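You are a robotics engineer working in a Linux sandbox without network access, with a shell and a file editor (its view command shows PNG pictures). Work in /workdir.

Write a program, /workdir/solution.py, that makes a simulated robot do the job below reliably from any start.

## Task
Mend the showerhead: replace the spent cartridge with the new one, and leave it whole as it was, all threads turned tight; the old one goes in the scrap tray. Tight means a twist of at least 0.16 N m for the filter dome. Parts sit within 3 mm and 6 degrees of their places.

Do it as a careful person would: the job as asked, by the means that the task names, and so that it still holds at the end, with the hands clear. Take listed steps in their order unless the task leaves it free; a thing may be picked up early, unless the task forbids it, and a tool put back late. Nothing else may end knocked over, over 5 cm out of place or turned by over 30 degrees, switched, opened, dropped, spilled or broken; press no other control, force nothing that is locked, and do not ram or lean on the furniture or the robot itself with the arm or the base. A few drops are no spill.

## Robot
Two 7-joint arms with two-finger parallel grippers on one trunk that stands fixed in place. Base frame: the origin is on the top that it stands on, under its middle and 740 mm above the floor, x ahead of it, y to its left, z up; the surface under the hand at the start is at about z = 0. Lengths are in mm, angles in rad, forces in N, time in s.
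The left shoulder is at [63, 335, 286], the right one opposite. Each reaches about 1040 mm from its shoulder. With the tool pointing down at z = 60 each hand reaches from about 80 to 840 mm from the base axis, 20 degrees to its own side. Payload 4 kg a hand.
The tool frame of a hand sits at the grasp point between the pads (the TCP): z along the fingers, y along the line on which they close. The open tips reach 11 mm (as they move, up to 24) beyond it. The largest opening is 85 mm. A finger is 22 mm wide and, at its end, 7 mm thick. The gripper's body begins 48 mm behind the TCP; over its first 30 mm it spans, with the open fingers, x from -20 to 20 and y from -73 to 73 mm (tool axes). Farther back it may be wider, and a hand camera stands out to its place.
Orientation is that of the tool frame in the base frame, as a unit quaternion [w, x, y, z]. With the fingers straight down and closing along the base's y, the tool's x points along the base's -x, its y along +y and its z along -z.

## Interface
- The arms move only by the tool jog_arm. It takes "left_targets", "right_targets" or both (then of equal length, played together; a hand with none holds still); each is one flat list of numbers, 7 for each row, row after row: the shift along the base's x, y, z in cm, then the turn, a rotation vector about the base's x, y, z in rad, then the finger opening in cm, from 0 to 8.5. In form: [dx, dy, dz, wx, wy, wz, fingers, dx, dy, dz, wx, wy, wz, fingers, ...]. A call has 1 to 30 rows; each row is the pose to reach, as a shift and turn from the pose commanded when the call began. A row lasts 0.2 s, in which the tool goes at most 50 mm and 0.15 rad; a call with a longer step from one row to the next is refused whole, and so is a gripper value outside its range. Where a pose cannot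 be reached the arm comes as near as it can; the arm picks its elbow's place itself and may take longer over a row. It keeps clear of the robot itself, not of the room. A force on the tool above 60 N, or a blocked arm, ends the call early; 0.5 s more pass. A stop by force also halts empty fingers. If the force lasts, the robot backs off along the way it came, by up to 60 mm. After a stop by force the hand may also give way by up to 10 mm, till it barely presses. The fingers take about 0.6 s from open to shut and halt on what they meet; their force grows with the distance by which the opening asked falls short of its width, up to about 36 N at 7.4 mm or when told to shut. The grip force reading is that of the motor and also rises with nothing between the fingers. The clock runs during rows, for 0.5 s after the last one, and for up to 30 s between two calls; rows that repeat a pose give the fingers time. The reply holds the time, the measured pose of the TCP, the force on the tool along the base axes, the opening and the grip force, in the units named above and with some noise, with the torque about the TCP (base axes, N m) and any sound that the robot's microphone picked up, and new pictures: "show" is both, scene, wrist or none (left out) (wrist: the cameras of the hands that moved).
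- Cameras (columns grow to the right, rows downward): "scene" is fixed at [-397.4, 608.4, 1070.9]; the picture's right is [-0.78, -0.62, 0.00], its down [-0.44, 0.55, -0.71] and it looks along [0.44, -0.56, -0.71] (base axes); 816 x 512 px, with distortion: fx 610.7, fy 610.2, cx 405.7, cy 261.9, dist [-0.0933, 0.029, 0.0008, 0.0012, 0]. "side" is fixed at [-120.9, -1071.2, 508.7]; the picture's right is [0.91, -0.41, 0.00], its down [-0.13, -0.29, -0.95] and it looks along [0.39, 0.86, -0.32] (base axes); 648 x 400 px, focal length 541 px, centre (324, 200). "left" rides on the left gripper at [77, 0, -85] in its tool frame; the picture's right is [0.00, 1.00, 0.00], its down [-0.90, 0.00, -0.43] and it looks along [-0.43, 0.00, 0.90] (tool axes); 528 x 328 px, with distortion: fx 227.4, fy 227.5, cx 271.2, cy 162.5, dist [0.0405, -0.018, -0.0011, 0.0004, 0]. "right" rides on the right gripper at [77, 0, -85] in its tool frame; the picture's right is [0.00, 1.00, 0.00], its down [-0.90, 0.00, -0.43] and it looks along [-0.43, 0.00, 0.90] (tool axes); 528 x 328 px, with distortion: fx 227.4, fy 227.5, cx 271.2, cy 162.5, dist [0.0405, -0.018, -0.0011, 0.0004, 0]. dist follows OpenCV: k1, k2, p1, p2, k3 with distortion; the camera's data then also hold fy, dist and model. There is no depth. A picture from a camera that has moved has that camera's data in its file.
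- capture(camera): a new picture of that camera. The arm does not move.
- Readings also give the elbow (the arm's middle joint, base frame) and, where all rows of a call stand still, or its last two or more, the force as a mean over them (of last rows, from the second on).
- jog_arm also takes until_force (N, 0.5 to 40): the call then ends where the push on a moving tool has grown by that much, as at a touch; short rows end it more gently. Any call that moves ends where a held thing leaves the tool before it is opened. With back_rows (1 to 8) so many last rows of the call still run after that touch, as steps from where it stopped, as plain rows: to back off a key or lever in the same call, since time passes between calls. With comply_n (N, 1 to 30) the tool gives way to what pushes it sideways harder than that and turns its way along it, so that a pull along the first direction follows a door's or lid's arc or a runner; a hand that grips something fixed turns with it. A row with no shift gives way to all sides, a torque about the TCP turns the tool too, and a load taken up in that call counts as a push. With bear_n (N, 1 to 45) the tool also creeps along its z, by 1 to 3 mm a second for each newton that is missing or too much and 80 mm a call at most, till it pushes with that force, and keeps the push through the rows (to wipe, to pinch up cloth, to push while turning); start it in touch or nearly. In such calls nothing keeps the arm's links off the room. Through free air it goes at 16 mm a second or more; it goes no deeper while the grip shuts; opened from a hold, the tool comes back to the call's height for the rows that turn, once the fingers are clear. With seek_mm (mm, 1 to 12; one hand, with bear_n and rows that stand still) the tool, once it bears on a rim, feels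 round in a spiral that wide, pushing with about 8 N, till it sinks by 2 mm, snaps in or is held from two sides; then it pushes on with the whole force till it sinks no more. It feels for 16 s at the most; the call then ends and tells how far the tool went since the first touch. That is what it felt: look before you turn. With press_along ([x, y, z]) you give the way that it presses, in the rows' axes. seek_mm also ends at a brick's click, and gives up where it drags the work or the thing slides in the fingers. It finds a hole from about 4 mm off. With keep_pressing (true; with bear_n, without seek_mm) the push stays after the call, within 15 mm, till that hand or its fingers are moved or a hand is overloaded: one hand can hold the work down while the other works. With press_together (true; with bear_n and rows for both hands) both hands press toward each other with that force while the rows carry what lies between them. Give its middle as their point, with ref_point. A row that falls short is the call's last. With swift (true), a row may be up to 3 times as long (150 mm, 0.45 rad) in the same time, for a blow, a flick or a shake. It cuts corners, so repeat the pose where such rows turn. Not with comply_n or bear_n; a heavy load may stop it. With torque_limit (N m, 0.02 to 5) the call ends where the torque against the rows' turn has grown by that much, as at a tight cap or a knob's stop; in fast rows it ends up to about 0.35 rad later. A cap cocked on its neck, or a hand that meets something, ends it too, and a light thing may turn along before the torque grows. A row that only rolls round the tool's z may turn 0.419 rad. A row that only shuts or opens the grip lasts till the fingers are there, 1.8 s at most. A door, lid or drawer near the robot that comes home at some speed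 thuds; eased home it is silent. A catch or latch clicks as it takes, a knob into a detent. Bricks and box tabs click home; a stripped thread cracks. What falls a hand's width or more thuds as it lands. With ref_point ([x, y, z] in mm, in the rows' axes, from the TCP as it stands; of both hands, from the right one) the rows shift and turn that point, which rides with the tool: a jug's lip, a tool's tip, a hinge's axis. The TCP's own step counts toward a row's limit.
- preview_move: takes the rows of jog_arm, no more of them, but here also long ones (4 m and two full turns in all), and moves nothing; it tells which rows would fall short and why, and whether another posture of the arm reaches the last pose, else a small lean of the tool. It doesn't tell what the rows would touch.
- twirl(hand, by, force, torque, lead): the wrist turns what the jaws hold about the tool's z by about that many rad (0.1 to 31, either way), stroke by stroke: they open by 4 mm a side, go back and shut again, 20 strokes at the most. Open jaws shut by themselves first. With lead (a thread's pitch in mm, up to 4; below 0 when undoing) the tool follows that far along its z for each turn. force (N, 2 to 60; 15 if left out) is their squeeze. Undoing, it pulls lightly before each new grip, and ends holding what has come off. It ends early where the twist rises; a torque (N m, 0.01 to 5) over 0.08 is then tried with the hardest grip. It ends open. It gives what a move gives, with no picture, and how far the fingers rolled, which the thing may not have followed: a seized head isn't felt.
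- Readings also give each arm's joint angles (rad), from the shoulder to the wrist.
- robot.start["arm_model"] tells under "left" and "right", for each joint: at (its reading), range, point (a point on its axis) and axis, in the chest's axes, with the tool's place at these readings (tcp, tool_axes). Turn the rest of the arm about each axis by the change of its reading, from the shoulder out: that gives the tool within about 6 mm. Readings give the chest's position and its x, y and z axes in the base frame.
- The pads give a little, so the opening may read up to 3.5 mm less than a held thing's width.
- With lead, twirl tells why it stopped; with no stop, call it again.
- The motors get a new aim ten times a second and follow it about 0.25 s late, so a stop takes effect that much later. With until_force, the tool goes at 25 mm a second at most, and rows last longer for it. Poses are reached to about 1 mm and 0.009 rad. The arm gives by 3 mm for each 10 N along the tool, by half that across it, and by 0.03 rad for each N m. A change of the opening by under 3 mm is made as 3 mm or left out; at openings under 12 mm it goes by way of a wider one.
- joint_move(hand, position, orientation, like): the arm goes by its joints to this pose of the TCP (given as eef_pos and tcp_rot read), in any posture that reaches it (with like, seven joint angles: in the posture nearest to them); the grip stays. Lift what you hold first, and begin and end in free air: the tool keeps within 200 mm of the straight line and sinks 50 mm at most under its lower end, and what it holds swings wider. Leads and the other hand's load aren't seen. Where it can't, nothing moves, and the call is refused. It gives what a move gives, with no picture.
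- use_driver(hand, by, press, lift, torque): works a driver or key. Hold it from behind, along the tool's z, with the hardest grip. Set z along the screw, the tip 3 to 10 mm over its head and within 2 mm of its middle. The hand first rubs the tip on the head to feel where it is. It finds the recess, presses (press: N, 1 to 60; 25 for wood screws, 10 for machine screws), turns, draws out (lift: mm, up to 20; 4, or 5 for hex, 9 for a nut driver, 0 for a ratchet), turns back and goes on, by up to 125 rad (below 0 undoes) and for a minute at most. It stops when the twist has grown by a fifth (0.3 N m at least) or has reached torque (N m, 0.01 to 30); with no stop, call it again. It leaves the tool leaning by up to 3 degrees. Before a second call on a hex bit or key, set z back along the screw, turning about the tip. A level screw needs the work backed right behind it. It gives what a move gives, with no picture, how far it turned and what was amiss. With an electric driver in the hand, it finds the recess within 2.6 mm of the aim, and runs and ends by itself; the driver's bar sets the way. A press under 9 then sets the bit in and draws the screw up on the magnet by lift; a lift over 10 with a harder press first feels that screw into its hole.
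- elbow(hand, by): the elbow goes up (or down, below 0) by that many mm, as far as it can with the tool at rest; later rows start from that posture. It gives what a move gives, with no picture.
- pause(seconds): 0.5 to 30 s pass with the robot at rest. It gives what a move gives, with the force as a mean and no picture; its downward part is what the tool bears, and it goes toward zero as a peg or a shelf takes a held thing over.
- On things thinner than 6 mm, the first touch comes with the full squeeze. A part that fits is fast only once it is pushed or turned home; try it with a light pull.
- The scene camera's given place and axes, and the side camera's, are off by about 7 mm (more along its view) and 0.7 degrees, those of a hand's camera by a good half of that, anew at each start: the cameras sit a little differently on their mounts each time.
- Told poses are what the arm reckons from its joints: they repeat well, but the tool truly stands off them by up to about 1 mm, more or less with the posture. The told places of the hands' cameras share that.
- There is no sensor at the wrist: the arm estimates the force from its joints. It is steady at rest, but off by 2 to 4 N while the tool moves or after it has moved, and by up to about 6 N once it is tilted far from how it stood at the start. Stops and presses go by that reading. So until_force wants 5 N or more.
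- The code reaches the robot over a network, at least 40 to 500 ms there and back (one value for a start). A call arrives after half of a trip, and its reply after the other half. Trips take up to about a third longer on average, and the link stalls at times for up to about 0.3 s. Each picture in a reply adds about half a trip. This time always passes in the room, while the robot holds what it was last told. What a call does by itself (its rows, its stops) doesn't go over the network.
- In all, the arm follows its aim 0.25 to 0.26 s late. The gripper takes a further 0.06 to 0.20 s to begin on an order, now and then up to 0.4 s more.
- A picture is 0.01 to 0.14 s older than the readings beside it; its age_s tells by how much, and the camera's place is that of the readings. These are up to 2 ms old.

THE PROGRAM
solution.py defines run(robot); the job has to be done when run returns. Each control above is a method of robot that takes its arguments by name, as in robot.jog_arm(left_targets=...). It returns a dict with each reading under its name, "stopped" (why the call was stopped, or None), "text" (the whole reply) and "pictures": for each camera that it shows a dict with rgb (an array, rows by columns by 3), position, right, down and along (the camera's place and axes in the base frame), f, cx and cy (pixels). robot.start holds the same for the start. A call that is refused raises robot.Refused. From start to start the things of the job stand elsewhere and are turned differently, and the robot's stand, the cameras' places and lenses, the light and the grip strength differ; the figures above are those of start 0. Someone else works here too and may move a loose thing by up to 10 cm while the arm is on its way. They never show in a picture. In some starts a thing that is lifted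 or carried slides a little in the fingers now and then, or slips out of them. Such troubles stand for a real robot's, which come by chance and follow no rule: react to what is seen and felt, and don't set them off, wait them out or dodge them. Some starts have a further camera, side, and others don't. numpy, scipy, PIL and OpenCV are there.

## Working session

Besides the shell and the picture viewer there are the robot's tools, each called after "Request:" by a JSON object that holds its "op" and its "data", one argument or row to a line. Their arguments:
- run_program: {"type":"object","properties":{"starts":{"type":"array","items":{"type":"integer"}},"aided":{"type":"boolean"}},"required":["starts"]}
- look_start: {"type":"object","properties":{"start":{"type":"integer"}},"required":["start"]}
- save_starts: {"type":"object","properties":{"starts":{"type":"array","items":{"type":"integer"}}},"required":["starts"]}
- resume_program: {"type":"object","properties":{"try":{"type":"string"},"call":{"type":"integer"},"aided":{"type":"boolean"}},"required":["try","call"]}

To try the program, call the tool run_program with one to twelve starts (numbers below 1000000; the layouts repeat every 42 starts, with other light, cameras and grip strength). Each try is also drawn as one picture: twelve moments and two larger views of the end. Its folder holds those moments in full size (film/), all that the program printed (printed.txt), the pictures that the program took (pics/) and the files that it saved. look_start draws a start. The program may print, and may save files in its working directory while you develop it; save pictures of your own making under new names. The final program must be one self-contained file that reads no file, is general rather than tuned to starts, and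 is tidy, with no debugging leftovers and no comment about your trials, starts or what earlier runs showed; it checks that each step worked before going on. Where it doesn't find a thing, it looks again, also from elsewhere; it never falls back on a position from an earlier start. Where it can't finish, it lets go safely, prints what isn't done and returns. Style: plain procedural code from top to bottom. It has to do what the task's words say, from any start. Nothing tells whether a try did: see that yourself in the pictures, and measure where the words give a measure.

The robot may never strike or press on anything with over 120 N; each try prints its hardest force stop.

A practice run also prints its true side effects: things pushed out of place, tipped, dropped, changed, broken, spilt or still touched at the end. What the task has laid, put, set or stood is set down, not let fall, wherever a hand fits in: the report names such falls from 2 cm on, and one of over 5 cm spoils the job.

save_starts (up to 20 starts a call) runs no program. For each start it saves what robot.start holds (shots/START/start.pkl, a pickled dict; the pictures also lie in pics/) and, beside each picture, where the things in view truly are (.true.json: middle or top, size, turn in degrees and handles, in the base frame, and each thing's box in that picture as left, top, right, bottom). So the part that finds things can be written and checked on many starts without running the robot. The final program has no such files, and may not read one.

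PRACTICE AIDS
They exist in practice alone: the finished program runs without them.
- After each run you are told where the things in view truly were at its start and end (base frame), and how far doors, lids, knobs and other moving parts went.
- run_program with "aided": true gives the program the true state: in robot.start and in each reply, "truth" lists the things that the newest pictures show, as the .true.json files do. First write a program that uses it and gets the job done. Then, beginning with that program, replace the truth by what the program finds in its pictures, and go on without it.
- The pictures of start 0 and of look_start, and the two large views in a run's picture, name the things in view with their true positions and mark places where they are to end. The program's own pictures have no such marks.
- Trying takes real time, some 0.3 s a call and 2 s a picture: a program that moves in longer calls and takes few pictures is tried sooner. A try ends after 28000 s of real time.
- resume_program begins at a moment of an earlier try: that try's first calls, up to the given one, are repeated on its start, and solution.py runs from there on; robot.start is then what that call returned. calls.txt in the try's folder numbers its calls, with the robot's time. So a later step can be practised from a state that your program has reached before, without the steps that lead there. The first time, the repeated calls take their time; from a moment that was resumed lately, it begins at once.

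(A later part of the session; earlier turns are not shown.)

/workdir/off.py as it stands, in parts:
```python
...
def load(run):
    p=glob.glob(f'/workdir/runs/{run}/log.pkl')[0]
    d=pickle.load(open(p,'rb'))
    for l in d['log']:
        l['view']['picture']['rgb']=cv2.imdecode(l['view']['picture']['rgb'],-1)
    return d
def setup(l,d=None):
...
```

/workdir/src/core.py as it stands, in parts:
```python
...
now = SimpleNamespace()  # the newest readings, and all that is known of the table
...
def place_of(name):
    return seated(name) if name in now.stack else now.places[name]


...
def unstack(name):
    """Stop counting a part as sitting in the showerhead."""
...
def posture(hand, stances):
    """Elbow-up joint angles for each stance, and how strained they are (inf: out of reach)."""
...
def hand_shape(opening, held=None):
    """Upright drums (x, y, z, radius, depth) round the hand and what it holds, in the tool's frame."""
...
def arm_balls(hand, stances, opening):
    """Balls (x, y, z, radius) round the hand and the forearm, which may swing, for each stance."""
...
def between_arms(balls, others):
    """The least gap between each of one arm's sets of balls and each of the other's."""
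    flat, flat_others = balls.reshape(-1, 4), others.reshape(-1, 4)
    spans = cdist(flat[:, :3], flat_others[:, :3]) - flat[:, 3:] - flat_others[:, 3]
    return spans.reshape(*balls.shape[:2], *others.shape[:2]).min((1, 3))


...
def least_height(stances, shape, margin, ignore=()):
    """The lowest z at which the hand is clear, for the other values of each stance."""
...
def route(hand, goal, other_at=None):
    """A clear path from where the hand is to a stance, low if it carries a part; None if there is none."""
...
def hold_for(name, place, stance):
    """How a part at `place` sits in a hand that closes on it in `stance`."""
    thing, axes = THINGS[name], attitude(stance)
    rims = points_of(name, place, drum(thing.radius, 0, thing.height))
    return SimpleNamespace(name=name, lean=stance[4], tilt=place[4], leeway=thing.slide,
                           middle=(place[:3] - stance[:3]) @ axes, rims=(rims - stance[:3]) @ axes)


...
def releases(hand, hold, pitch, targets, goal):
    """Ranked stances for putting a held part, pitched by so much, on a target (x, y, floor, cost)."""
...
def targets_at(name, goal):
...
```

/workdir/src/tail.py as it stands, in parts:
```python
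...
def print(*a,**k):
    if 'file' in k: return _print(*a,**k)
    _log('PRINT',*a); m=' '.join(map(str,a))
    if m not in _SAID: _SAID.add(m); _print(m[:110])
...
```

Request:
{"op": "run_program", "data": {
  "starts": [138,139,140,141,142,143,144,145,146,147,148,149],
  "aided": true
}}

```text
start 138: the program ran to its end; ended at 836 s after 410 calls; force stops 0; side effects: none; picture: runs/029_start138/film.png
truly, at the start (base frame, mm): showerhead body middle [8.0, -178.0, 31.0], turned -109.0 degrees; new cartridge middle [225.0, -433.0, 33.0], turned 129.0 degrees; filter dome middle [8.0, -178.0, 94.0], turned -109.0 degrees; shower scrap top [179.0, -153.0, 4.0], turned -111.0 degrees; leaflet middle [388.0, -90.0, 133.0], turned -88.0 degrees
truly, at the end (base frame, mm): showerhead body middle [9.0, -135.0, 31.0], turned -117.0 degrees; new cartridge middle [9.0, -135.0, 61.0], turned -12.0 degrees; filter dome middle [9.0, -135.0, 94.0], turned 15.0 degrees; spent cartridge middle [180.0, -153.0, 37.0], turned -33.0 degrees; shower scrap top [179.0, -153.0, 4.0], turned -111.0 degrees; leaflet middle [388.0, -90.0, 133.0], turned -88.0 degrees; scrap tray middle [179.0, -153.0, 15.0], turned -111.0 degrees
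The showerhead is mended.

start 139: the program ran to its end; ended at 610 s after 316 calls; force stops 0; side effects: none; picture: runs/029_start139/film.png
truly, at the start (base frame, mm): showerhead body middle [222.0, 301.0, 31.0], turned -128.0 degrees; new cartridge middle [21.0, 115.0, 33.0], turned -136.0 degrees; filter dome middle [222.0, 301.0, 94.0], turned -128.0 degrees; shower scrap top [186.0, 565.0, 4.0], turned -51.0 degrees; leaflet middle [464.0, 233.0, 133.0], turned -97.0 degrees; scrap tray middle [186.0, 565.0, 15.0], turned -51.0 degrees
truly, at the end (base frame, mm): showerhead body middle [224.0, 306.0, 31.0], turned -136.0 degrees; new cartridge middle [224.0, 306.0, 61.0], turned -145.0 degrees; filter dome middle [224.0, 306.0, 94.0], turned -36.0 degrees; spent cartridge middle [186.0, 565.0, 37.0], turned 7.0 degrees; shower scrap top [186.0, 565.0, 4.0], turned -51.0 degrees; scrap tray middle [186.0, 565.0, 15.0], turned -51.0 degrees
The showerhead is mended.

start 140: the program ran to its end; ended at 621 s after 402 calls; force stops 0; side effects: none; picture: runs/029_start140/film.png
truly, at the start (base frame, mm): showerhead body middle [294.0, 304.0, 31.0], turned -124.0 degrees; new cartridge middle [99.0, 224.0, 33.0], turned 125.0 degrees; filter dome middle [294.0, 304.0, 94.0], turned -124.0 degrees; shower scrap top [425.0, 534.0, 4.0], turned -157.0 degrees; leaflet middle [533.0, 180.0, 133.0], turned -127.0 degrees; scrap tray middle [425.0, 534.0, 15.0], turned -157.0 degrees
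truly, at the end (base frame, mm): showerhead body middle [295.0, 303.0, 31.0], turned -45.0 degrees; new cartridge middle [295.0, 303.0, 61.0], turned -90.0 degrees; filter dome middle [295.0, 303.0, 94.0], turned 40.0 degrees; spent cartridge middle [425.0, 534.0, 37.0], turned -18.0 degrees; shower scrap top [425.0, 534.0, 4.0], turned -157.0 degrees
the new is no longer between the fingers
The showerhead is mended.

start 141: the program ran to its end; ended at 488 s after 319 calls; force stops 0; side effects: none; picture: runs/029_start141/film.png
truly, at the start (base frame, mm): showerhead body middle [231.0, 40.0, 31.0], turned -52.0 degrees; new cartridge middle [57.0, -84.0, 33.0], turned -120.0 degrees; filter dome middle [231.0, 40.0, 94.0], turned -52.0 degrees; shower scrap top [217.0, 227.0, 4.0], turned -75.0 degrees; leaflet middle [496.0, 18.0, 133.0], turned -95.0 degrees; scrap tray middle [217.0, 227.0, 15.0], turned -75.0 degrees
truly, at the end (base frame, mm): showerhead body middle [232.0, 42.0, 31.0], turned -49.0 degrees; new cartridge middle [232.0, 42.0, 61.0], turned -14.0 degrees; filter dome middle [232.0, 42.0, 94.0], turned 3.0 degrees; spent cartridge middle [216.0, 223.0, 37.0], turned -8.0 degrees; shower scrap top [217.0, 227.0, 4.0], turned -75.0 degrees
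The showerhead is mended.

start 142: the program ran to its end; ended at 605 s after 370 calls; force stops 0; side effects: none; picture: runs/029_start142/film.png
truly, at the start (base frame, mm): showerhead body middle [222.0, -8.0, 31.0], turned -81.0 degrees; new cartridge middle [124.0, -254.0, 33.0], turned -18.0 degrees; filter dome middle [222.0, -8.0, 94.0], turned -81.0 degrees; shower scrap top [250.0, 210.0, 4.0], turned -97.0 degrees; leaflet middle [465.0, 87.0, 133.0], turned -97.0 degrees; scrap tray middle [250.0, 210.0, 15.0], turned -97.0 degrees
truly, at the end (base frame, mm): showerhead body middle [201.0, -48.0, 31.0], turned -91.0 degrees; filter dome middle [201.0, -48.0, 94.0], turned -5.0 degrees; spent cartridge middle [252.0, 214.0, 37.0], turned -154.0 degrees
The showerhead is mended.

start 143: the program ran to its end; ended at 519 s after 309 calls; force stops 0; side effects: none; picture: runs/029_start143/film.png
truly, at the start (base frame, mm): showerhead body middle [103.0, -148.0, 31.0], turned -146.0 degrees; new cartridge middle [248.0, -148.0, 33.0], turned 66.0 degrees; filter dome middle [103.0, -148.0, 94.0], turned -146.0 degrees; shower scrap top [231.0, 33.0, 4.0], turned -70.0 degrees; leaflet middle [446.0, -16.0, 133.0], turned -91.0 degrees; scrap tray middle [231.0, 33.0, 15.0], turned -70.0 degrees
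truly, at the end (base frame, mm): showerhead body middle [103.0, -151.0, 31.0], turned -145.0 degrees; new cartridge middle [103.0, -151.0, 61.0], turned 67.0 degrees; filter dome middle [103.0, -151.0, 94.0], turned -44.0 degrees; spent cartridge middle [231.0, 35.0, 37.0], turned -115.0 degrees; shower scrap top [231.0, 33.0, 4.0], turned -70.0 degrees
The showerhead is mended.

start 144: the program ran to its end; ended at 684 s after 404 calls; force stops 0; side effects: none; picture: runs/029_start144/film.png
truly, at the start (base frame, mm): showerhead body middle [144.0, -50.0, 31.0], turned -61.0 degrees; new cartridge middle [100.0, -228.0, 33.0], turned 149.0 degrees; filter dome middle [144.0, -50.0, 94.0], turned -61.0 degrees; shower scrap top [106.0, 122.0, 4.0], turned -85.0 degrees; leaflet middle [452.0, -19.0, 133.0], turned -110.0 degrees
truly, at the end (base frame, mm): showerhead body middle [182.0, -74.0, 31.0], turned -61.0 degrees; new cartridge middle [182.0, -74.0, 61.0], turned 85.0 degrees; filter dome middle [182.0, -74.0, 94.0], turned 17.0 degrees; spent cartridge middle [107.0, 123.0, 37.0], turned -115.0 degrees; shower scrap top [106.0, 122.0, 4.0], turned -85.0 degrees
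the spent slipped out of the fingers
The showerhead is mended.

start 145: the program ran to its end; ended at 621 s after 345 calls; force stops 0; side effects: none; picture: runs/029_start145/film.png
truly, at the start (base frame, mm): showerhead body middle [195.0, 330.0, 31.0], turned 55.0 degrees; new cartridge middle [32.0, 172.0, 33.0], turned -137.0 degrees; filter dome middle [195.0, 330.0, 94.0], turned 55.0 degrees; shower scrap top [196.0, 16.0, 4.0], turned 122.0 degrees; scrap tray middle [196.0, 16.0, 15.0], turned 122.0 degrees
truly, at the end (base frame, mm): showerhead body middle [219.0, 300.0, 31.0], turned 42.0 degrees; new cartridge middle [219.0, 300.0, 61.0], turned -151.0 degrees; filter dome middle [219.0, 300.0, 94.0], turned 175.0 degrees; spent cartridge middle [197.0, 17.0, 37.0], turned -21.0 degrees; shower scrap top [196.0, 16.0, 4.0], turned 122.0 degrees; leaflet middle [-168.0, 367.0, 133.0], turned 76.0 degrees
The showerhead is mended.

start 146: the program ran to its end; ended at 643 s after 321 calls; force stops 0; side effects: none; picture: runs/029_start146/film.png
truly, at the start (base frame, mm): showerhead body middle [224.0, -44.0, 31.0], turned -127.0 degrees; new cartridge middle [235.0, -164.0, 33.0], turned -158.0 degrees; filter dome middle [224.0, -44.0, 94.0], turned -127.0 degrees; shower scrap top [110.0, 175.0, 4.0], turned -84.0 degrees; leaflet middle [430.0, -135.0, 133.0], turned -92.0 degrees; scrap tray middle [110.0, 175.0, 15.0], turned -84.0 degrees
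truly, at the end (base frame, mm): showerhead body middle [224.0, -43.0, 31.0], turned -123.0 degrees; new cartridge middle [224.0, -43.0, 61.0], turned -155.0 degrees; filter dome middle [224.0, -43.0, 94.0], turned 6.0 degrees; spent cartridge middle [115.0, 151.0, 25.0], turned -166.0 degrees; shower scrap top [110.0, 175.0, 4.0], turned -84.0 degrees
the spent slipped out of the fingers
The showerhead is mended.

start 147: the program ran to its end; ended at 534 s after 335 calls; force stops 0; side effects: none; picture: runs/029_start147/film.png
truly, at the start (base frame, mm): showerhead body middle [220.0, -243.0, 31.0], turned -63.0 degrees; new cartridge middle [99.0, -44.0, 33.0], turned -116.0 degrees; filter dome middle [220.0, -243.0, 94.0], turned -63.0 degrees; shower scrap top [210.0, 161.0, 4.0], turned -118.0 degrees; leaflet middle [458.0, 4.0, 133.0], turned -78.0 degrees
truly, at the end (base frame, mm): showerhead body middle [222.0, -251.0, 31.0], turned -77.0 degrees; new cartridge middle [222.0, -251.0, 61.0], turned -148.0 degrees; filter dome middle [222.0, -251.0, 94.0], turned 46.0 degrees; spent cartridge middle [211.0, 160.0, 37.0], turned 48.0 degrees; shower scrap top [210.0, 161.0, 4.0], turned -118.0 degrees
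The showerhead is mended.

start 148: the program ran to its end; ended at 647 s after 326 calls; force stops 0; side effects: none; picture: runs/029_start148/film.png
truly, at the start (base frame, mm): showerhead body middle [204.0, -58.0, 31.0], turned -127.0 degrees; new cartridge middle [209.0, -267.0, 33.0], turned 1.0 degrees; filter dome middle [204.0, -58.0, 94.0], turned -127.0 degrees; shower scrap top [156.0, 143.0, 4.0], turned -83.0 degrees; leaflet middle [492.0, 7.0, 133.0], turned -84.0 degrees
truly, at the end (base frame, mm): showerhead body middle [204.0, -63.0, 31.0], turned -137.0 degrees; new cartridge middle [204.0, -63.0, 61.0], turned -12.0 degrees; filter dome middle [204.0, -63.0, 94.0], turned -3.0 degrees; spent cartridge middle [160.0, 120.0, 37.0], turned -18.0 degrees; shower scrap top [156.0, 143.0, 4.0], turned -83.0 degrees
the new slipped out of the fingers
The showerhead is mended.

start 149: the program ran to its end; ended at 754 s after 427 calls; force stops 0; side effects: none; picture: runs/029_start149/film.png
truly, at the start (base frame, mm): showerhead body middle [31.0, 171.0, 31.0], turned -114.0 degrees; new cartridge middle [107.0, -29.0, 33.0], turned 151.0 degrees; filter dome middle [31.0, 171.0, 94.0], turned -114.0 degrees; shower scrap top [183.0, 133.0, 4.0], turned -82.0 degrees; leaflet middle [430.0, 150.0, 133.0], turned -82.0 degrees; scrap tray middle [183.0, 133.0, 15.0], turned -82.0 degrees
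truly, at the end (base frame, mm): showerhead body middle [29.0, 181.0, 31.0], turned -133.0 degrees; new cartridge middle [29.0, 181.0, 61.0], turned 115.0 degrees; strainer cap middle [29.0, 180.0, 91.0], turned 169.0 degrees; filter dome middle [29.0, 181.0, 94.0], turned -120.0 degrees; spent cartridge middle [184.0, 133.0, 37.0], turned -144.0 degrees; shower scrap top [183.0, 133.0, 4.0], turned -82.0 degrees
found no way to put the spent on the table
the new is no longer between the fingers
The showerhead is mended.
```

```bash
cd /workdir && cat lg.sh; grep -n "PRINT\|preview failed" runs/029_start149/log.txt | cut -c1-200 | head -30; for s in 138 140 142 144 145; do echo $s; grep -c "preview failed" runs/029_start$s/log.txt; grep -n "PRINT\|> shift_body\|> search" runs/029_start$s/log.txt | cut -c1-120; done
```

```text
# lg.sh run t0 t1 [width] : log lines in a time window
awk -v a=$2 -v b=$3 '{t=substr($0,2,6)+0} t>=a && t<=b' runs/$1/log.txt | sed -e 's/  */ /g' -e 's/np.float64//g' -e 's/namespace//' -e "s/{'until_force': /{u/" -e 's/ F \[[^]]*\] Mz [-0-9.]*//' -e 's/, 0.0, 0.0\]/]/g' | grep -v '^\[ *[0-9.]*\] [<>] \(shows_seated$\|park\|pad_m\)' | grep -v '> shows_seated' | cut -c1-${4:-200}
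19:[  34.5]   preview failed {'left': [9.74, 615.49, 360.0, 1.75, 0.0]} left hand would fall short: row 30 (row 30: joint 6, 7 at its end (1 is at the shoulder); short by 4.0 mm and 1.885 rad; another
202:[ 282.8] PRINT found no way to put the spent on the table
205:[ 282.8] PRINT found no way to put the spent on the table
207:[ 282.8] PRINT found no way to put the spent on the table
321:[ 412.5]   preview failed {'left': [302.93, -172.93, 57.87, -0.79, 0.3]} left hand would fall short: row 23, 25, 26, 27, 28, 29, 30 (row 23: the arm would meet the other arm; short by 4.0 mm and 0
331:[ 418.6] PRINT the new is no longer between the fingers
352:[ 428.0]   preview failed {'left': [302.93, -172.93, 57.87, -0.79, 0.3]} left hand would fall short: row 25, 26, 27, 28, 29, 30 (row 25: the arm would meet the other arm; short by 26.0 mm and 0.0 
382:[ 453.0]   preview failed {'left': [9.74, 615.49, 360.0, 1.75, 0.0]} left hand would fall short: row 28, 29, 30 (row 28: joint 6, 7 at its end (1 is at the shoulder); short by 9.0 mm and 1.868 rad
383:[ 453.0]   preview failed {'left': [110.46, 615.49, 360.0, 1.4, 0.0]} left hand would fall short: row 30 (row 30: joint 6, 7 at its end (1 is at the shoulder); short by 9.0 mm and 1.745 rad; anoth
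612:[ 745.9] PRINT The showerhead is mended.
138
23
188:[ 300.7] > shift_body
224:[ 335.0] > shift_body
585:[ 821.1] > search spent
592:[ 826.1] PRINT The showerhead is mended.
140
14
263:[ 282.7] PRINT the new is no longer between the fingers
623:[ 606.1] > search spent
630:[ 611.0] PRINT The showerhead is mended.
142
2
179:[ 234.1] > shift_body
487:[ 594.1] > search spent
494:[ 598.2] PRINT The showerhead is mended.
144
3
201:[ 275.2] > shift_body
291:[ 376.1] PRINT the spent slipped out of the fingers
299:[ 381.6] > search spent
560:[ 670.2] > search spent
567:[ 675.0] PRINT The showerhead is mended.
145
5
175:[ 248.3] > shift_body
469:[ 607.9] > search spent
476:[ 613.4] PRINT The showerhead is mended.
```

```bash
cd /workdir && ./lg.sh 029_start149 225 330 190 | head -70; echo ......; ./lg.sh 029_start138 225 345 170 | grep -v "^\[.*\] jog" | head -60
```

```text
[ 226.0] jog_ r 3 {u10} [ 31.4 173.1 109.2 2.36 0. ] w 63.4 e 22 
[ 226.0] OBS#18 r None body[30.9, 173.1, 31.0] err[-0.1, 0.1] tilt0 lost stack ['spent', 'cap'] 0.1s
[ 228.1] jog_ r 3 [ 31.4 173.2 109.5 2.36 0. ] w 40.7 e 22 
[ 229.4] jog_ r 3 [ 31.6 173.3 121.4 2.36 -0. ] w 40.7 e 27 
[ 230.9] jog_ r 2 [ 31.6 173.3 129.5 2.36 -0. ] w 40.7 e 25 
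[ 232.2] jog_ r 1 [ 31.3 173.1 142.1 2.36 0.01] w 40.7 e 26 
[ 232.2] < take True 0.3s
[ 232.2] > set_down table
[ 235.9] jog_ r 12 [199.7 309.7 46.2 1.84 -0. ] w 40.7 e 36 
[ 235.9] OBS#21 r table lost stack ['spent'] 0.1s
[ 238.9] jog_ r 17 {u6} [200.7 309.4 25.6 1.83 -0. ] w 40.7 e 40 stopped in row 9 (right hand): the force on the tool changed by as muc
[ 240.8] jog_ r 3 [200.8 309.5 25.6 1.83 -0. ] w 56.9 e 40 
[ 242.3] jog_ r 3 [200.3 309.2 70.4 1.83 -0. ] w 56.9 e 37 
[ 243.8] jog_ r 3 [199.8 309.4 70.5 1.83 0. ] w 85.0 e 39 
[ 243.8] OBS#22 r cap cap[200.5, 310.0, 7.0, -0.0, 0.0] err[-0.5, 1.0] tilt0 lost stack ['spent'] 0.2s
[ 243.8] < set_down None 0.7s
[ 243.8] > release_body
[ 243.8] < release_body None 0.0s
[ 243.8] > hold_body spent
[ 249.7] jog_ r 17 [ 350.5 -328.9 360.1 0. -0.01] w 85.0 e -86 
[ 251.2] elbo r 0 {'by': 300} [ 350.6 -328.9 360.3 0. -0.01] w 85.0 e -54 right hand out of reach, approached as far as the arm can: row 1
[ 256.9] jog_ l 18 [ 37.4 171.8 126.6 -0.26 0.85] w 78.5 e 58 
[ 260.3] jog_ l 13 {u10} [ 39.5 170.5 64.4 -0.27 0.84] w 78.5 e 66 
[ 261.6] jog_ l 3 {u10} [ 37.7 171.5 51.5 -0.26 0.85] w 78.5 e 72 
[ 263.3] jog_ l 3 [ 37.6 171.4 51.7 -0.26 0.85] w 55.1 e 72 
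[ 263.3] < hold_body True 1.3s
[ 263.3] > plan_move spent tray
[ 263.3] < plan_move None 0.1s
[ 263.3] > plan_move spent table
[ 263.3] < plan_move (hand='right', grasp=array([ 23.79, 175.08, 89.51, 2.88, 0.55]), rise=45, pitch=0, goal='table') 0.8s
[ 263.3] > take spent
[ 270.3] jog_ r 20 [ 14.5 123.7 210.7 1.91 0.37] w 62.6 e 2 
[ 272.7] jog_ r 8 [ 23.9 174.3 134.1 2.88 0.55] w 62.6 e -55 
[ 272.7] OBS#23 r body body[30.9, 173.2, 31.0] err[-0.1, 0.2] tilt0 lost stack ['spent'] 0.1s
[ 272.7] < shows_seated True 0.1s
[ 275.2] jog_ r 7 {u10} [ 24.1 174.9 101.6 2.88 0.55] w 62.6 e -60 
[ 276.6] jog_ r 3 {u10} [ 23.3 175.4 89.4 2.88 0.56] w 62.6 e -61 
[ 276.6] OBS#24 r None body[30.9, 173.2, 31.0] err[-0.1, 0.2] tilt0 lost stack ['spent'] 0.1s
[ 278.7] jog_ r 3 [ 23.2 175.5 89.9 2.89 0.56] w 40.3 e -61 
[ 282.8] jog_ r 17 [ 23.4 176. 154.8 2.89 0.56] w 40.3 e -59 
[ 282.8] < take True 0.4s
[ 282.8] > set_down table
[ 282.8] PRINT found no way to put the spent on the table
[ 282.8] > recover
[ 282.8] > set_down table
[ 282.8] PRINT found no way to put the spent on the table
[ 282.8] > set_down table
[ 282.8] PRINT found no way to put the spent on the table
[ 299.6] jog_ r 20 {u6} [ 23.5 176.3 97.4 2.88 0.55] w 40.3 e -62 
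[ 301.2] jog_ r 20 {u6} [ 23. 175.5 89.9 2.88 0.56] w 40.3 e -61 stopped in row 4 (right hand): the force on the tool changed by as muc
[ 302.7] jog_ r 3 [ 23. 175.5 89.8 2.88 0.56] w 56.5 e -61 
[ 304.0] jog_ r 3 [ 23.2 175.3 135.3 2.89 0.55] w 56.5 e -61 
[ 305.7] jog_ r 3 [ 23.3 175.1 134.9 2.89 0.55] w 85.3 e -61 
[ 305.7] > lose spent
[ 305.7] < lose None 0.0s
[ 308.0] paus r 0 {'seconds': 1.5} [ 23.3 175.1 134.9 2.89 0.55] w 85.3 e -61 
[ 309.3] jog_ r 3 [ 23.3 175.1 134.9 2.89 0.55] w 85.3 e -61 
[ 311.4] jog_ r 2 [ 23.2 175.8 198.8 2.89 0.55] w 85.3 e -58 
[ 311.4] > release_body
[ 313.1] jog_ l 3 [ 37.9 171.4 51.5 -0.26 0.85] w 78.8 e 70 
[ 318.6] jog_ r 20 [ 279.8 -236.5 338.8 0.38 0.07] w 85.3 e -23 
[ 320.7] jog_ r 3 [ 350.4 -329.8 361.4 0. -0. ] w 85.3 e -24 
[ 322.0] elbo l 0 {'by': 300} [ 37.8 171.4 51.6 -0.26 0.85] w 78.8 e 37 left hand out of reach, approached as far as the arm can: row 1
[ 323.7] jog_ l 4 [ 37.7 171.9 170.1 -0.26 0.84] w 78.8 e 23 
[ 323.7] < release_body None 0.2s
[ 323.7] < recover None 8.2s
[ 323.7] > search spent
[ 325.9] jog_ l 6 [ 89. 114.6 193.8 -0.79 0.4 ] w 85.3 e 27 
[ 325.9] OBS#25 l spent body[28.3, 176.2, 31.0] err[-2.7, 3.2] tilt0 cap[202.0, 311.5, 7.0] err[1.0, 2.5] tilt0 lost {'spent'} stack [] 0.2s
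[ 325.9] < shows_seated True 0.1s
......
[ 227.7] OBS#12 l None body[7.6, -178.8, 31.0] err[0.6, 0.2] tilt0 lost stack ['spent', 'cap', 'dome'] 0.1s
[ 237.1] < take True 0.3s
[ 237.1] > set_down table
[ 241.6] OBS#15 l table lost stack ['spent', 'cap'] 0.1s
[ 252.5] OBS#16 l dome dome[179.9, 29.5, 41.5] err[-0.1, 0.5] tilt0 lost stack ['spent', 'cap'] 0.3s
[ 252.5] < set_down None 0.5s
[ 252.5] > release_body
[ 252.5] < release_body None 0.0s
[ 252.5] > plan_move cap table
[ 252.5] < plan_move (hand='left', grasp=array([ 7.51, -178.75, 109. , -2.09, 0. ]), rise=45, pitch=0, goal='table') 0.1s
[ 252.5] > take cap
[ 257.8] OBS#17 l body body[7.5, -178.7, 31.0] err[0.5, 0.3] tilt0 tray[180.2, -152.0, 15.0, -2.0, 0.0] err[1.2, 1.0] tilt0 lost stack ['spent', 'cap'] 0.1s
[ 257.8] < shows_seated True 0.0s
[ 262.7] OBS#18 l None body[7.5, -178.8, 31.0] err[0.5, 0.2] tilt0 lost stack ['spent', 'cap'] 0.1s
[ 272.6] < take True 0.3s
[ 272.6] > set_down table
[ 277.3] OBS#21 l table lost stack ['spent'] 0.1s
[ 286.7] OBS#22 l cap cap[201.0, -331.4, 7.0] err[-0.0, 0.6] tilt0 lost stack ['spent'] 0.2s
[ 286.7] < set_down None 0.7s
[ 286.7] > release_body
[ 286.7] < release_body None 0.0s
[ 286.7] > hold_body spent
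[ 300.7] preview failed {'left': [-1.92, -176.02, 48.71, -0.26, -1.2], 'right': [12.49, -173.32, 89.51, 0.79, 0.55]} left hand would fall short: row 11, 14, 15, 16, 17, 1
[ 300.7] < hold_body False 2.3s
[ 300.7] > release_body
[ 300.7] < release_body None 0.0s
[ 300.7] > shift_body
[ 310.0] OBS#23 l body body[6.5, -179.1, 31.0] err[-0.5, -0.1] tilt0 lost stack ['spent'] 0.1s
[ 316.0] OBS#24 l None body[6.5, -179.0, 31.0] err[-0.5, 0.0] tilt0 lost stack ['spent'] 0.1s
[ 326.4] < shift_body None 0.9s
[ 326.4] > hold_body spent
[ 335.0] < hold_body False 2.8s
[ 335.0] > release_body
[ 335.0] < release_body None 0.0s
[ 335.0] > shift_body
```

```bash
cd /workdir && ./lg.sh 029_start149 326 450 170 | grep -v "^\[.*\] jog" | head -60; cat > t27.py <<'E'
from off import *
d=load('029_start149'); l=d['log'][24]; setup(l,d)
st={'right':np.array([23.4,176,154.8,2.89,0.56]),'left':np.array([37.6,171.4,51.7,-0.26,0.85])}
C.stance_of=lambda h: st[h]; C.width=lambda h:{'right':40.3,'left':55.1}[h]
place=C.place_of('spent').copy()
now.held=C.hold_for('spent',place,np.array([23.2,175.5,89.9,2.89,0.56])); now.held.hand='right'; now.held.pitch=0
C.unstack('spent'); now.opening['right']=32
t=C.targets_at('spent','table'); print(len(t),np.array(t[:5]))
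r=C.releases('right',now.held,0,t,'table'); print(len(r)); 
for c,s in r[:6]: print(round(c,1),s,C.route('right',s+30*C.UP) is not None)
shape=C.hand_shape(40.3,now.held)
print('floor',C.least_height(st['right'][None],shape,18),C.least_height(st['right'][None],shape,4), C.posture('right',st['right'][None]))
print(C.between_arms(C.arm_balls('right',st['right'][None],40),C.arm_balls('left',st['left'][None],55)))
for z in (200,250,300,360): s=st['right'].copy(); s[2]=z; print(z,C.posture('right',s[None]))
E
python t27.py
```

```text
[ 328.7] OBS#26 l body body[30.3, 174.6, 31.0] err[-0.7, 1.6] tilt0 cap[202.0, 310.0, 7.0] err[1.0, 1.0] tilt0 tray[183.8, 133.2, 15.0, -1.4, 0.0] err[0.8, 0.2] tilt0 los
[ 328.7] < shows_seated True 0.1s
[ 328.7] < inspect None 0.2s
[ 328.7] > hold_body spent
[ 350.8] < hold_body True 1.5s
[ 350.8] > plan_move spent tray
[ 350.8] < plan_move (hand='left', grasp=array([ 36.66, 170.98, 89.51, -0.52, 0.55]), rise=45, pitch=0, goal='tray') 0.4s
[ 350.8] > take spent
[ 355.8] OBS#27 l body body[30.3, 174.6, 31.0] err[-0.7, 0.6] tilt0 lost stack ['spent'] 0.1s
[ 355.8] < shows_seated True 0.1s
[ 360.4] OBS#28 l None body[30.3, 174.6, 31.0] err[-0.7, 0.6] tilt0 lost stack ['spent'] 0.1s
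[ 366.4] < take True 0.4s
[ 366.4] > set_down tray
[ 368.4] OBS#29 l tray body[30.3, 174.6, 31.0] err[-0.7, 0.6] tilt0 tray[183.8, 132.5, 15.0, -1.5, 0.0] err[0.8, -0.5] tilt0 lost stack [] 0.2s
[ 379.4] OBS#30 l spent body[30.3, 174.6, 31.0] err[-0.7, 0.6] tilt0 spent[181.7, 135.5, 37.0] err[-2.3, 2.5] tilt0 lost stack [] 0.2s
[ 379.4] < set_down None 0.5s
[ 379.4] > release_body
[ 389.4] elbo l 0 {'by': 300} [ 9.6 615.4 359.2 1.74 -0. ] w 85.0 e 53 left hand out of reach, approached as far as the arm can: row 1
[ 390.5] elbo r 0 {'by': 300} [ 23.6 178.3 51.8 2.62 0.85] w 78.5 e -66 right hand out of reach, approached as far as the arm can: row 1
[ 392.3] < release_body None 0.2s
[ 392.3] > plan_move new body
[ 392.3] < plan_move None 0.0s
[ 392.3] > plan_move new table
[ 393.9] elbo r 0 {'by': 300} [ 23.3 178.3 169.9 2.62 0.85] w 78.5 e -60 right hand out of reach, approached as far as the arm can: row 1
[ 400.4] < plan_move (hand='left', grasp=array([108.82, -32.05, 57.37, -0.79, 0.3 ]), rise=45, pitch=0, goal='table') 1.5s
[ 400.4] > take new
[ 408.7] OBS#31 l new new[60.6, -72.4, 33.0] err[-4.4, 0.6] tilt0 spent[184.0, 138.0, 37.0] err[0.0, 5.0] tilt0 tray[183.8, 138.5, 15.0, -1.5, 0.0] err[0.8, 5.5] tilt0 lo
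[ 408.7] < take False 0.5s
[ 408.7] > release_body
[ 408.7] < release_body None 0.0s
[ 408.7] > plan_move new body
[ 408.7] < plan_move None 0.0s
[ 408.7] > plan_move new table
[ 410.9] elbo l 0 {'by': 300} [108.7 -32.1 102.7 -0.79 0.3 ] w 62.6 e 67 left hand out of reach, approached as far as the arm can: row 1
[ 412.5] elbo l 0 {'by': 300} [108.6 -32.1 102.7 -0.79 0.3 ] w 62.6 e 36 left hand out of reach, approached as far as the arm can: row 1
[ 412.5] preview failed {'left': [302.93, -172.93, 57.87, -0.79, 0.3]} left hand would fall short: row 23, 25, 26, 27, 28, 29, 30 (row 23: the arm would meet the other ar
[ 412.5] < plan_move (hand='left', grasp=array([ 63.48, -75.32, 57.37, -0.79, 0.3 ]), rise=45, pitch=0, goal='table') 0.5s
[ 412.5] > take new
[ 414.6] OBS#32 l new new[62.6, -71.0, 33.0] err[-2.4, 2.0] tilt0 lost stack [] 0.2s
[ 418.6] OBS#33 l None lost stack [] 0.1s
[ 418.6] PRINT the new is no longer between the fingers
[ 418.6] > recover
[ 421.2] paus r 0 {'seconds': 1.5} [ 349.8 -329.7 359.8 0. 0. ] w 78.5 e -10 
[ 424.9] > release_body
[ 424.9] < release_body None 0.0s
[ 424.9] < recover None 0.0s
[ 424.9] > inspect
[ 428.0] OBS#34 l body body[30.2, 174.9, 31.0] err[-0.8, 0.9] tilt0 cap[202.0, 310.0, 7.0] err[1.0, 1.0] tilt0 lost stack [] 0.1s
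[ 428.0] < inspect None 0.4s
[ 428.0] > plan_move new body
[ 428.0] < plan_move None 0.0s
[ 428.0] > plan_move new table
[ 428.0] preview failed {'left': [302.93, -172.93, 57.87, -0.79, 0.3]} left hand would fall short: row 25, 26, 27, 28, 29, 30 (row 25: the arm would meet the other arm; s
[ 428.0] < plan_move (hand='left', grasp=array([ 63.67, -75.02, 57.37, -1.31, 0.3 ]), rise=45, pitch=0, goal='table') 0.6s
[ 428.0] > take new
[ 433.2] OBS#35 l new new[64.3, -70.0, 33.0] err[-0.7, 3.0] tilt0 lost stack [] 0.2s
[ 437.2] OBS#36 l None new[64.2, -67.1, 33.0] err[-0.8, 5.9] tilt0 lost stack [] 0.1s
[ 440.5] < take True 0.4s
[ 440.5] > set_down table
[ 444.7] OBS#37 l table lost stack [] 0.1s
35 [[ 300.   -170.      0.      5.17]
 [ 360.   -190.      0.      5.53]
 [ 320.   -230.      0.      5.96]
 [ 400.   -230.      0.      6.11]
 [ 360.   -270.      0.      6.32]]
175
6.7 [ 307.64 -172.39   62.4    -0.26    0.56] False
6.8 [ 306.76 -174.28   62.4    -0.52    0.56] False
7.0 [ 305.42 -175.89   62.4    -0.79    0.56] False
7.1 [ 366.76 -194.28   62.4    -0.52    0.56] False
7.2 [ 365.42 -195.89   62.4    -0.79    0.56] False
7.3 [ 303.71 -177.09   62.4    -1.05    0.56] False
floor [145.9] [145.9] (array([[1.91, 0.82, 0.  , 1.27, 0.46, 1.41, 0.82]]), array([1.26]))
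[[20.68]]
200 (array([[1.91, 0.77, 0.  , 1.21, 0.46, 1.5 , 0.86]]), array([1.3]))
250 (array([[1.91, 0.73, 0.  , 1.13, 0.46, 1.62, 0.92]]), array([1.36]))
300 (array([[1.91, 0.7 , 0.  , 1.02, 0.46, 1.74, 0.98]]), array([1.47]))
360 (array([[1.91, 0.69, 0.  , 0.85, 0.48, 1.9 , 1.07]]), array([1.75]))
```

Request:
{"op": "run_program", "data": {
  "starts": [150,151,152,153,154,155,156,157,158,159,168,169],
  "aided": true
}}

```text
start 150: the program ran to its end; ended at 578 s after 339 calls; force stops 0; side effects: none; picture: runs/030_start150/film.png
truly, at the start (base frame, mm): showerhead body middle [97.0, -172.0, 31.0], turned -69.0 degrees; new cartridge middle [245.0, -1.0, 33.0], turned 71.0 degrees; filter dome middle [97.0, -172.0, 94.0], turned -69.0 degrees; shower scrap top [74.0, 183.0, 4.0], turned -87.0 degrees; leaflet middle [440.0, -37.0, 133.0], turned -99.0 degrees
truly, at the end (base frame, mm): showerhead body middle [99.0, -173.0, 31.0], turned -76.0 degrees; new cartridge middle [99.0, -172.0, 61.0], turned 110.0 degrees; filter dome middle [99.0, -173.0, 94.0], turned -76.0 degrees; spent cartridge middle [69.0, 181.0, 37.0], turned -55.0 degrees; shower scrap top [74.0, 183.0, 4.0], turned -87.0 degrees
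the cap is no longer between the fingers
The showerhead is mended.

start 151: the program ran to its end; ended at 709 s after 391 calls; force stops 0; side effects: none; picture: runs/030_start151/film.png
truly, at the start (base frame, mm): showerhead body middle [150.0, -98.0, 31.0], turned -58.0 degrees; new cartridge middle [54.0, -232.0, 33.0], turned -90.0 degrees; filter dome middle [150.0, -98.0, 94.0], turned -58.0 degrees; shower scrap top [273.0, 152.0, 4.0], turned -101.0 degrees; leaflet middle [385.0, -227.0, 133.0], turned -101.0 degrees
truly, at the end (base frame, mm): showerhead body middle [153.0, -104.0, 31.0], turned -66.0 degrees; new cartridge middle [153.0, -104.0, 61.0], turned 23.0 degrees; filter dome middle [153.0, -104.0, 94.0], turned 96.0 degrees; spent cartridge middle [273.0, 153.0, 37.0], turned -58.0 degrees; shower scrap top [273.0, 152.0, 4.0], turned -101.0 degrees
the dome slipped out of the fingers
found no way to put the spent on the tray
found no way to put the spent on the table
The showerhead is mended.

start 152: the program ran to its end; ended at 534 s after 310 calls; force stops 0; side effects: none; picture: runs/030_start152/film.png
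truly, at the start (base frame, mm): showerhead body middle [160.0, -47.0, 31.0], turned -16.0 degrees; new cartridge middle [230.0, -238.0, 33.0], turned 9.0 degrees; filter dome middle [160.0, -47.0, 94.0], turned -16.0 degrees; shower scrap top [253.0, 222.0, 4.0], turned -76.0 degrees; leaflet middle [502.0, 6.0, 133.0], turned -86.0 degrees; scrap tray middle [253.0, 222.0, 15.0], turned -76.0 degrees
truly, at the end (base frame, mm): showerhead body middle [164.0, -49.0, 31.0], turned -37.0 degrees; filter dome middle [164.0, -49.0, 94.0], turned 65.0 degrees; spent cartridge middle [255.0, 222.0, 37.0], turned 106.0 degrees; shower scrap top [253.0, 222.0, 4.0], turned -76.0 degrees
The showerhead is mended.

start 153: the program ran to its end; ended at 522 s after 304 calls; force stops 0; side effects: none; picture: runs/030_start153/film.png
truly, at the start (base frame, mm): showerhead body middle [260.0, -78.0, 31.0], turned -133.0 degrees; new cartridge middle [223.0, -331.0, 33.0], turned -141.0 degrees; filter dome middle [260.0, -78.0, 94.0], turned -133.0 degrees; shower scrap top [144.0, 154.0, 4.0], turned -89.0 degrees; leaflet middle [477.0, -76.0, 133.0], turned -89.0 degrees
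truly, at the end (base frame, mm): showerhead body middle [262.0, -83.0, 31.0], turned -134.0 degrees; new cartridge middle [262.0, -83.0, 61.0], turned -157.0 degrees; filter dome middle [262.0, -83.0, 94.0], turned -37.0 degrees; spent cartridge middle [146.0, 154.0, 37.0], turned 80.0 degrees; shower scrap top [144.0, 154.0, 4.0], turned -89.0 degrees
The showerhead is mended.

start 154: the program ran to its end; ended at 588 s after 321 calls; force stops 0; side effects: none; picture: runs/030_start154/film.png
truly, at the start (base frame, mm): showerhead body middle [211.0, -147.0, 31.0], turned -139.0 degrees; new cartridge middle [213.0, -23.0, 33.0], turned -160.0 degrees; filter dome middle [211.0, -147.0, 94.0], turned -139.0 degrees; shower scrap top [93.0, 158.0, 4.0], turned -96.0 degrees; leaflet middle [451.0, 8.0, 133.0], turned -87.0 degrees
truly, at the end (base frame, mm): showerhead body middle [211.0, -149.0, 31.0], turned -139.0 degrees; new cartridge middle [211.0, -149.0, 61.0], turned -160.0 degrees; filter dome middle [211.0, -149.0, 94.0], turned -22.0 degrees; spent cartridge middle [93.0, 159.0, 37.0], turned -49.0 degrees; shower scrap top [93.0, 158.0, 4.0], turned -96.0 degrees
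The showerhead is mended.

start 155: the program ran to its end; ended at 711 s after 394 calls; force stops 0; side effects: none; picture: runs/030_start155/film.png
truly, at the start (base frame, mm): showerhead body middle [243.0, 49.0, 31.0], turned -142.0 degrees; new cartridge middle [50.0, -151.0, 33.0], turned 83.0 degrees; filter dome middle [243.0, 49.0, 94.0], turned -142.0 degrees; shower scrap top [219.0, 238.0, 4.0], turned -102.0 degrees; leaflet middle [504.0, -86.0, 133.0], turned -101.0 degrees
truly, at the end (base frame, mm): showerhead body middle [242.0, 53.0, 31.0], turned -161.0 degrees; new cartridge middle [243.0, 53.0, 61.0], turned 38.0 degrees; filter dome middle [242.0, 53.0, 94.0], turned -56.0 degrees; spent cartridge middle [214.0, 242.0, 37.0], turned 95.0 degrees; shower scrap top [219.0, 238.0, 4.0], turned -102.0 degrees
the hand met something on its way down to the spent
The showerhead is mended.

start 156: the program ran to its end; ended at 649 s after 334 calls; force stops 0; side effects: none; picture: runs/030_start156/film.png
truly, at the start (base frame, mm): showerhead body middle [118.0, 155.0, 31.0], turned 84.0 degrees; new cartridge middle [174.0, 314.0, 33.0], turned 156.0 degrees; filter dome middle [118.0, 155.0, 94.0], turned 84.0 degrees; shower scrap top [169.0, -97.0, 4.0], turned 97.0 degrees; scrap tray middle [169.0, -97.0, 15.0], turned 97.0 degrees
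truly, at the end (base frame, mm): showerhead body middle [114.0, 163.0, 31.0], turned 84.0 degrees; new cartridge middle [114.0, 164.0, 61.0], turned 167.0 degrees; strainer cap middle [114.0, 164.0, 91.0], turned 97.0 degrees; filter dome middle [114.0, 163.0, 94.0], turned 126.0 degrees; spent cartridge middle [150.0, -79.0, 37.0], turned 35.0 degrees; shower scrap top [169.0, -97.0, 4.0], turned 97.0 degrees
The showerhead is mended.

start 157: the program ran to its end; ended at 650 s after 401 calls; force stops 0; side effects: none; picture: runs/030_start157/film.png
truly, at the start (base frame, mm): showerhead body middle [129.0, -185.0, 31.0], turned -80.0 degrees; new cartridge middle [197.0, -394.0, 33.0], turned -46.0 degrees; filter dome middle [129.0, -185.0, 94.0], turned -80.0 degrees; shower scrap top [189.0, 70.0, 4.0], turned -118.0 degrees; leaflet middle [407.0, -299.0, 133.0], turned -85.0 degrees
truly, at the end (base frame, mm): showerhead body middle [129.0, -196.0, 31.0], turned -97.0 degrees; new cartridge middle [129.0, -196.0, 61.0], turned 20.0 degrees; filter dome middle [129.0, -196.0, 94.0], turned 31.0 degrees; spent cartridge middle [189.0, 67.0, 37.0], turned -70.0 degrees; shower scrap top [189.0, 70.0, 4.0], turned -118.0 degrees
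the new slipped out of the fingers
The showerhead is mended.

start 158: the program ran to its end; ended at 818 s after 427 calls; force stops 0; side effects: none; picture: runs/030_start158/film.png
truly, at the start (base frame, mm): showerhead body middle [54.0, 188.0, 31.0], turned 14.0 degrees; new cartridge middle [249.0, 327.0, 33.0], turned 64.0 degrees; filter dome middle [54.0, 188.0, 94.0], turned 14.0 degrees; shower scrap top [157.0, -76.0, 4.0], turned 63.0 degrees; scrap tray middle [157.0, -76.0, 15.0], turned 63.0 degrees
truly, at the end (base frame, mm): showerhead body middle [99.0, 198.0, 31.0], turned 5.0 degrees; new cartridge middle [99.0, 198.0, 61.0], turned 38.0 degrees; filter dome middle [99.0, 198.0, 94.0], turned -57.0 degrees; spent cartridge middle [163.0, -49.0, 37.0], turned -32.0 degrees; shower scrap top [157.0, -76.0, 4.0], turned 63.0 degrees
The showerhead is mended.

start 159: the program ran to its end; ended at 561 s after 306 calls; force stops 0; side effects: none; picture: runs/030_start159/film.png
truly, at the start (base frame, mm): showerhead body middle [221.0, -170.0, 31.0], turned -162.0 degrees; new cartridge middle [191.0, -347.0, 33.0], turned 78.0 degrees; filter dome middle [221.0, -170.0, 94.0], turned -162.0 degrees; shower scrap top [149.0, 127.0, 4.0], turned -58.0 degrees; leaflet middle [473.0, -164.0, 133.0], turned -107.0 degrees
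truly, at the end (base frame, mm): showerhead body middle [222.0, -177.0, 31.0], turned -171.0 degrees; new cartridge middle [222.0, -177.0, 61.0], turned 38.0 degrees; filter dome middle [222.0, -177.0, 94.0], turned -100.0 degrees; spent cartridge middle [148.0, 126.0, 37.0], turned 61.0 degrees; shower scrap top [149.0, 127.0, 4.0], turned -58.0 degrees
the left arm fell short: out of reach
The showerhead is mended.

start 168: the program ran to its end; ended at 579 s after 305 calls; force stops 0; side effects: none; picture: runs/030_start168/film.png
truly, at the start (base frame, mm): showerhead body middle [250.0, -138.0, 31.0], turned -102.0 degrees; new cartridge middle [246.0, -320.0, 33.0], turned 23.0 degrees; filter dome middle [250.0, -138.0, 94.0], turned -102.0 degrees; shower scrap top [83.0, 149.0, 4.0], turned -82.0 degrees; leaflet middle [479.0, -143.0, 133.0], turned -92.0 degrees
truly, at the end (base frame, mm): showerhead body middle [255.0, -143.0, 31.0], turned -114.0 degrees; new cartridge middle [255.0, -144.0, 61.0], turned 16.0 degrees; filter dome middle [255.0, -143.0, 94.0], turned -13.0 degrees; spent cartridge middle [82.0, 148.0, 37.0], turned 93.0 degrees; shower scrap top [83.0, 149.0, 4.0], turned -82.0 degrees
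The showerhead is mended.

start 169: the program ran to its end; ended at 549 s after 328 calls; force stops 0; side effects: none; picture: runs/030_start169/film.png
truly, at the start (base frame, mm): showerhead body middle [234.0, -347.0, 31.0], turned 85.0 degrees; new cartridge middle [216.0, -167.0, 33.0], turned -175.0 degrees; filter dome middle [234.0, -347.0, 94.0], turned 85.0 degrees; shower scrap top [218.0, -569.0, 4.0], turned 100.0 degrees; scrap tray middle [218.0, -569.0, 15.0], turned 100.0 degrees
truly, at the end (base frame, mm): showerhead body middle [237.0, -353.0, 31.0], turned 83.0 degrees; new cartridge middle [237.0, -353.0, 61.0], turned 152.0 degrees; filter dome middle [237.0, -353.0, 94.0], turned 152.0 degrees; spent cartridge middle [219.0, -571.0, 37.0], turned 57.0 degrees; shower scrap top [218.0, -569.0, 4.0], turned 100.0 degrees; scrap tray middle [218.0, -569.0, 15.0], turned 100.0 degrees; leaflet middle [-181.0, -356.0, 133.0], turned 101.0 degrees
the spent slipped out of the fingers
The showerhead is mended.
```

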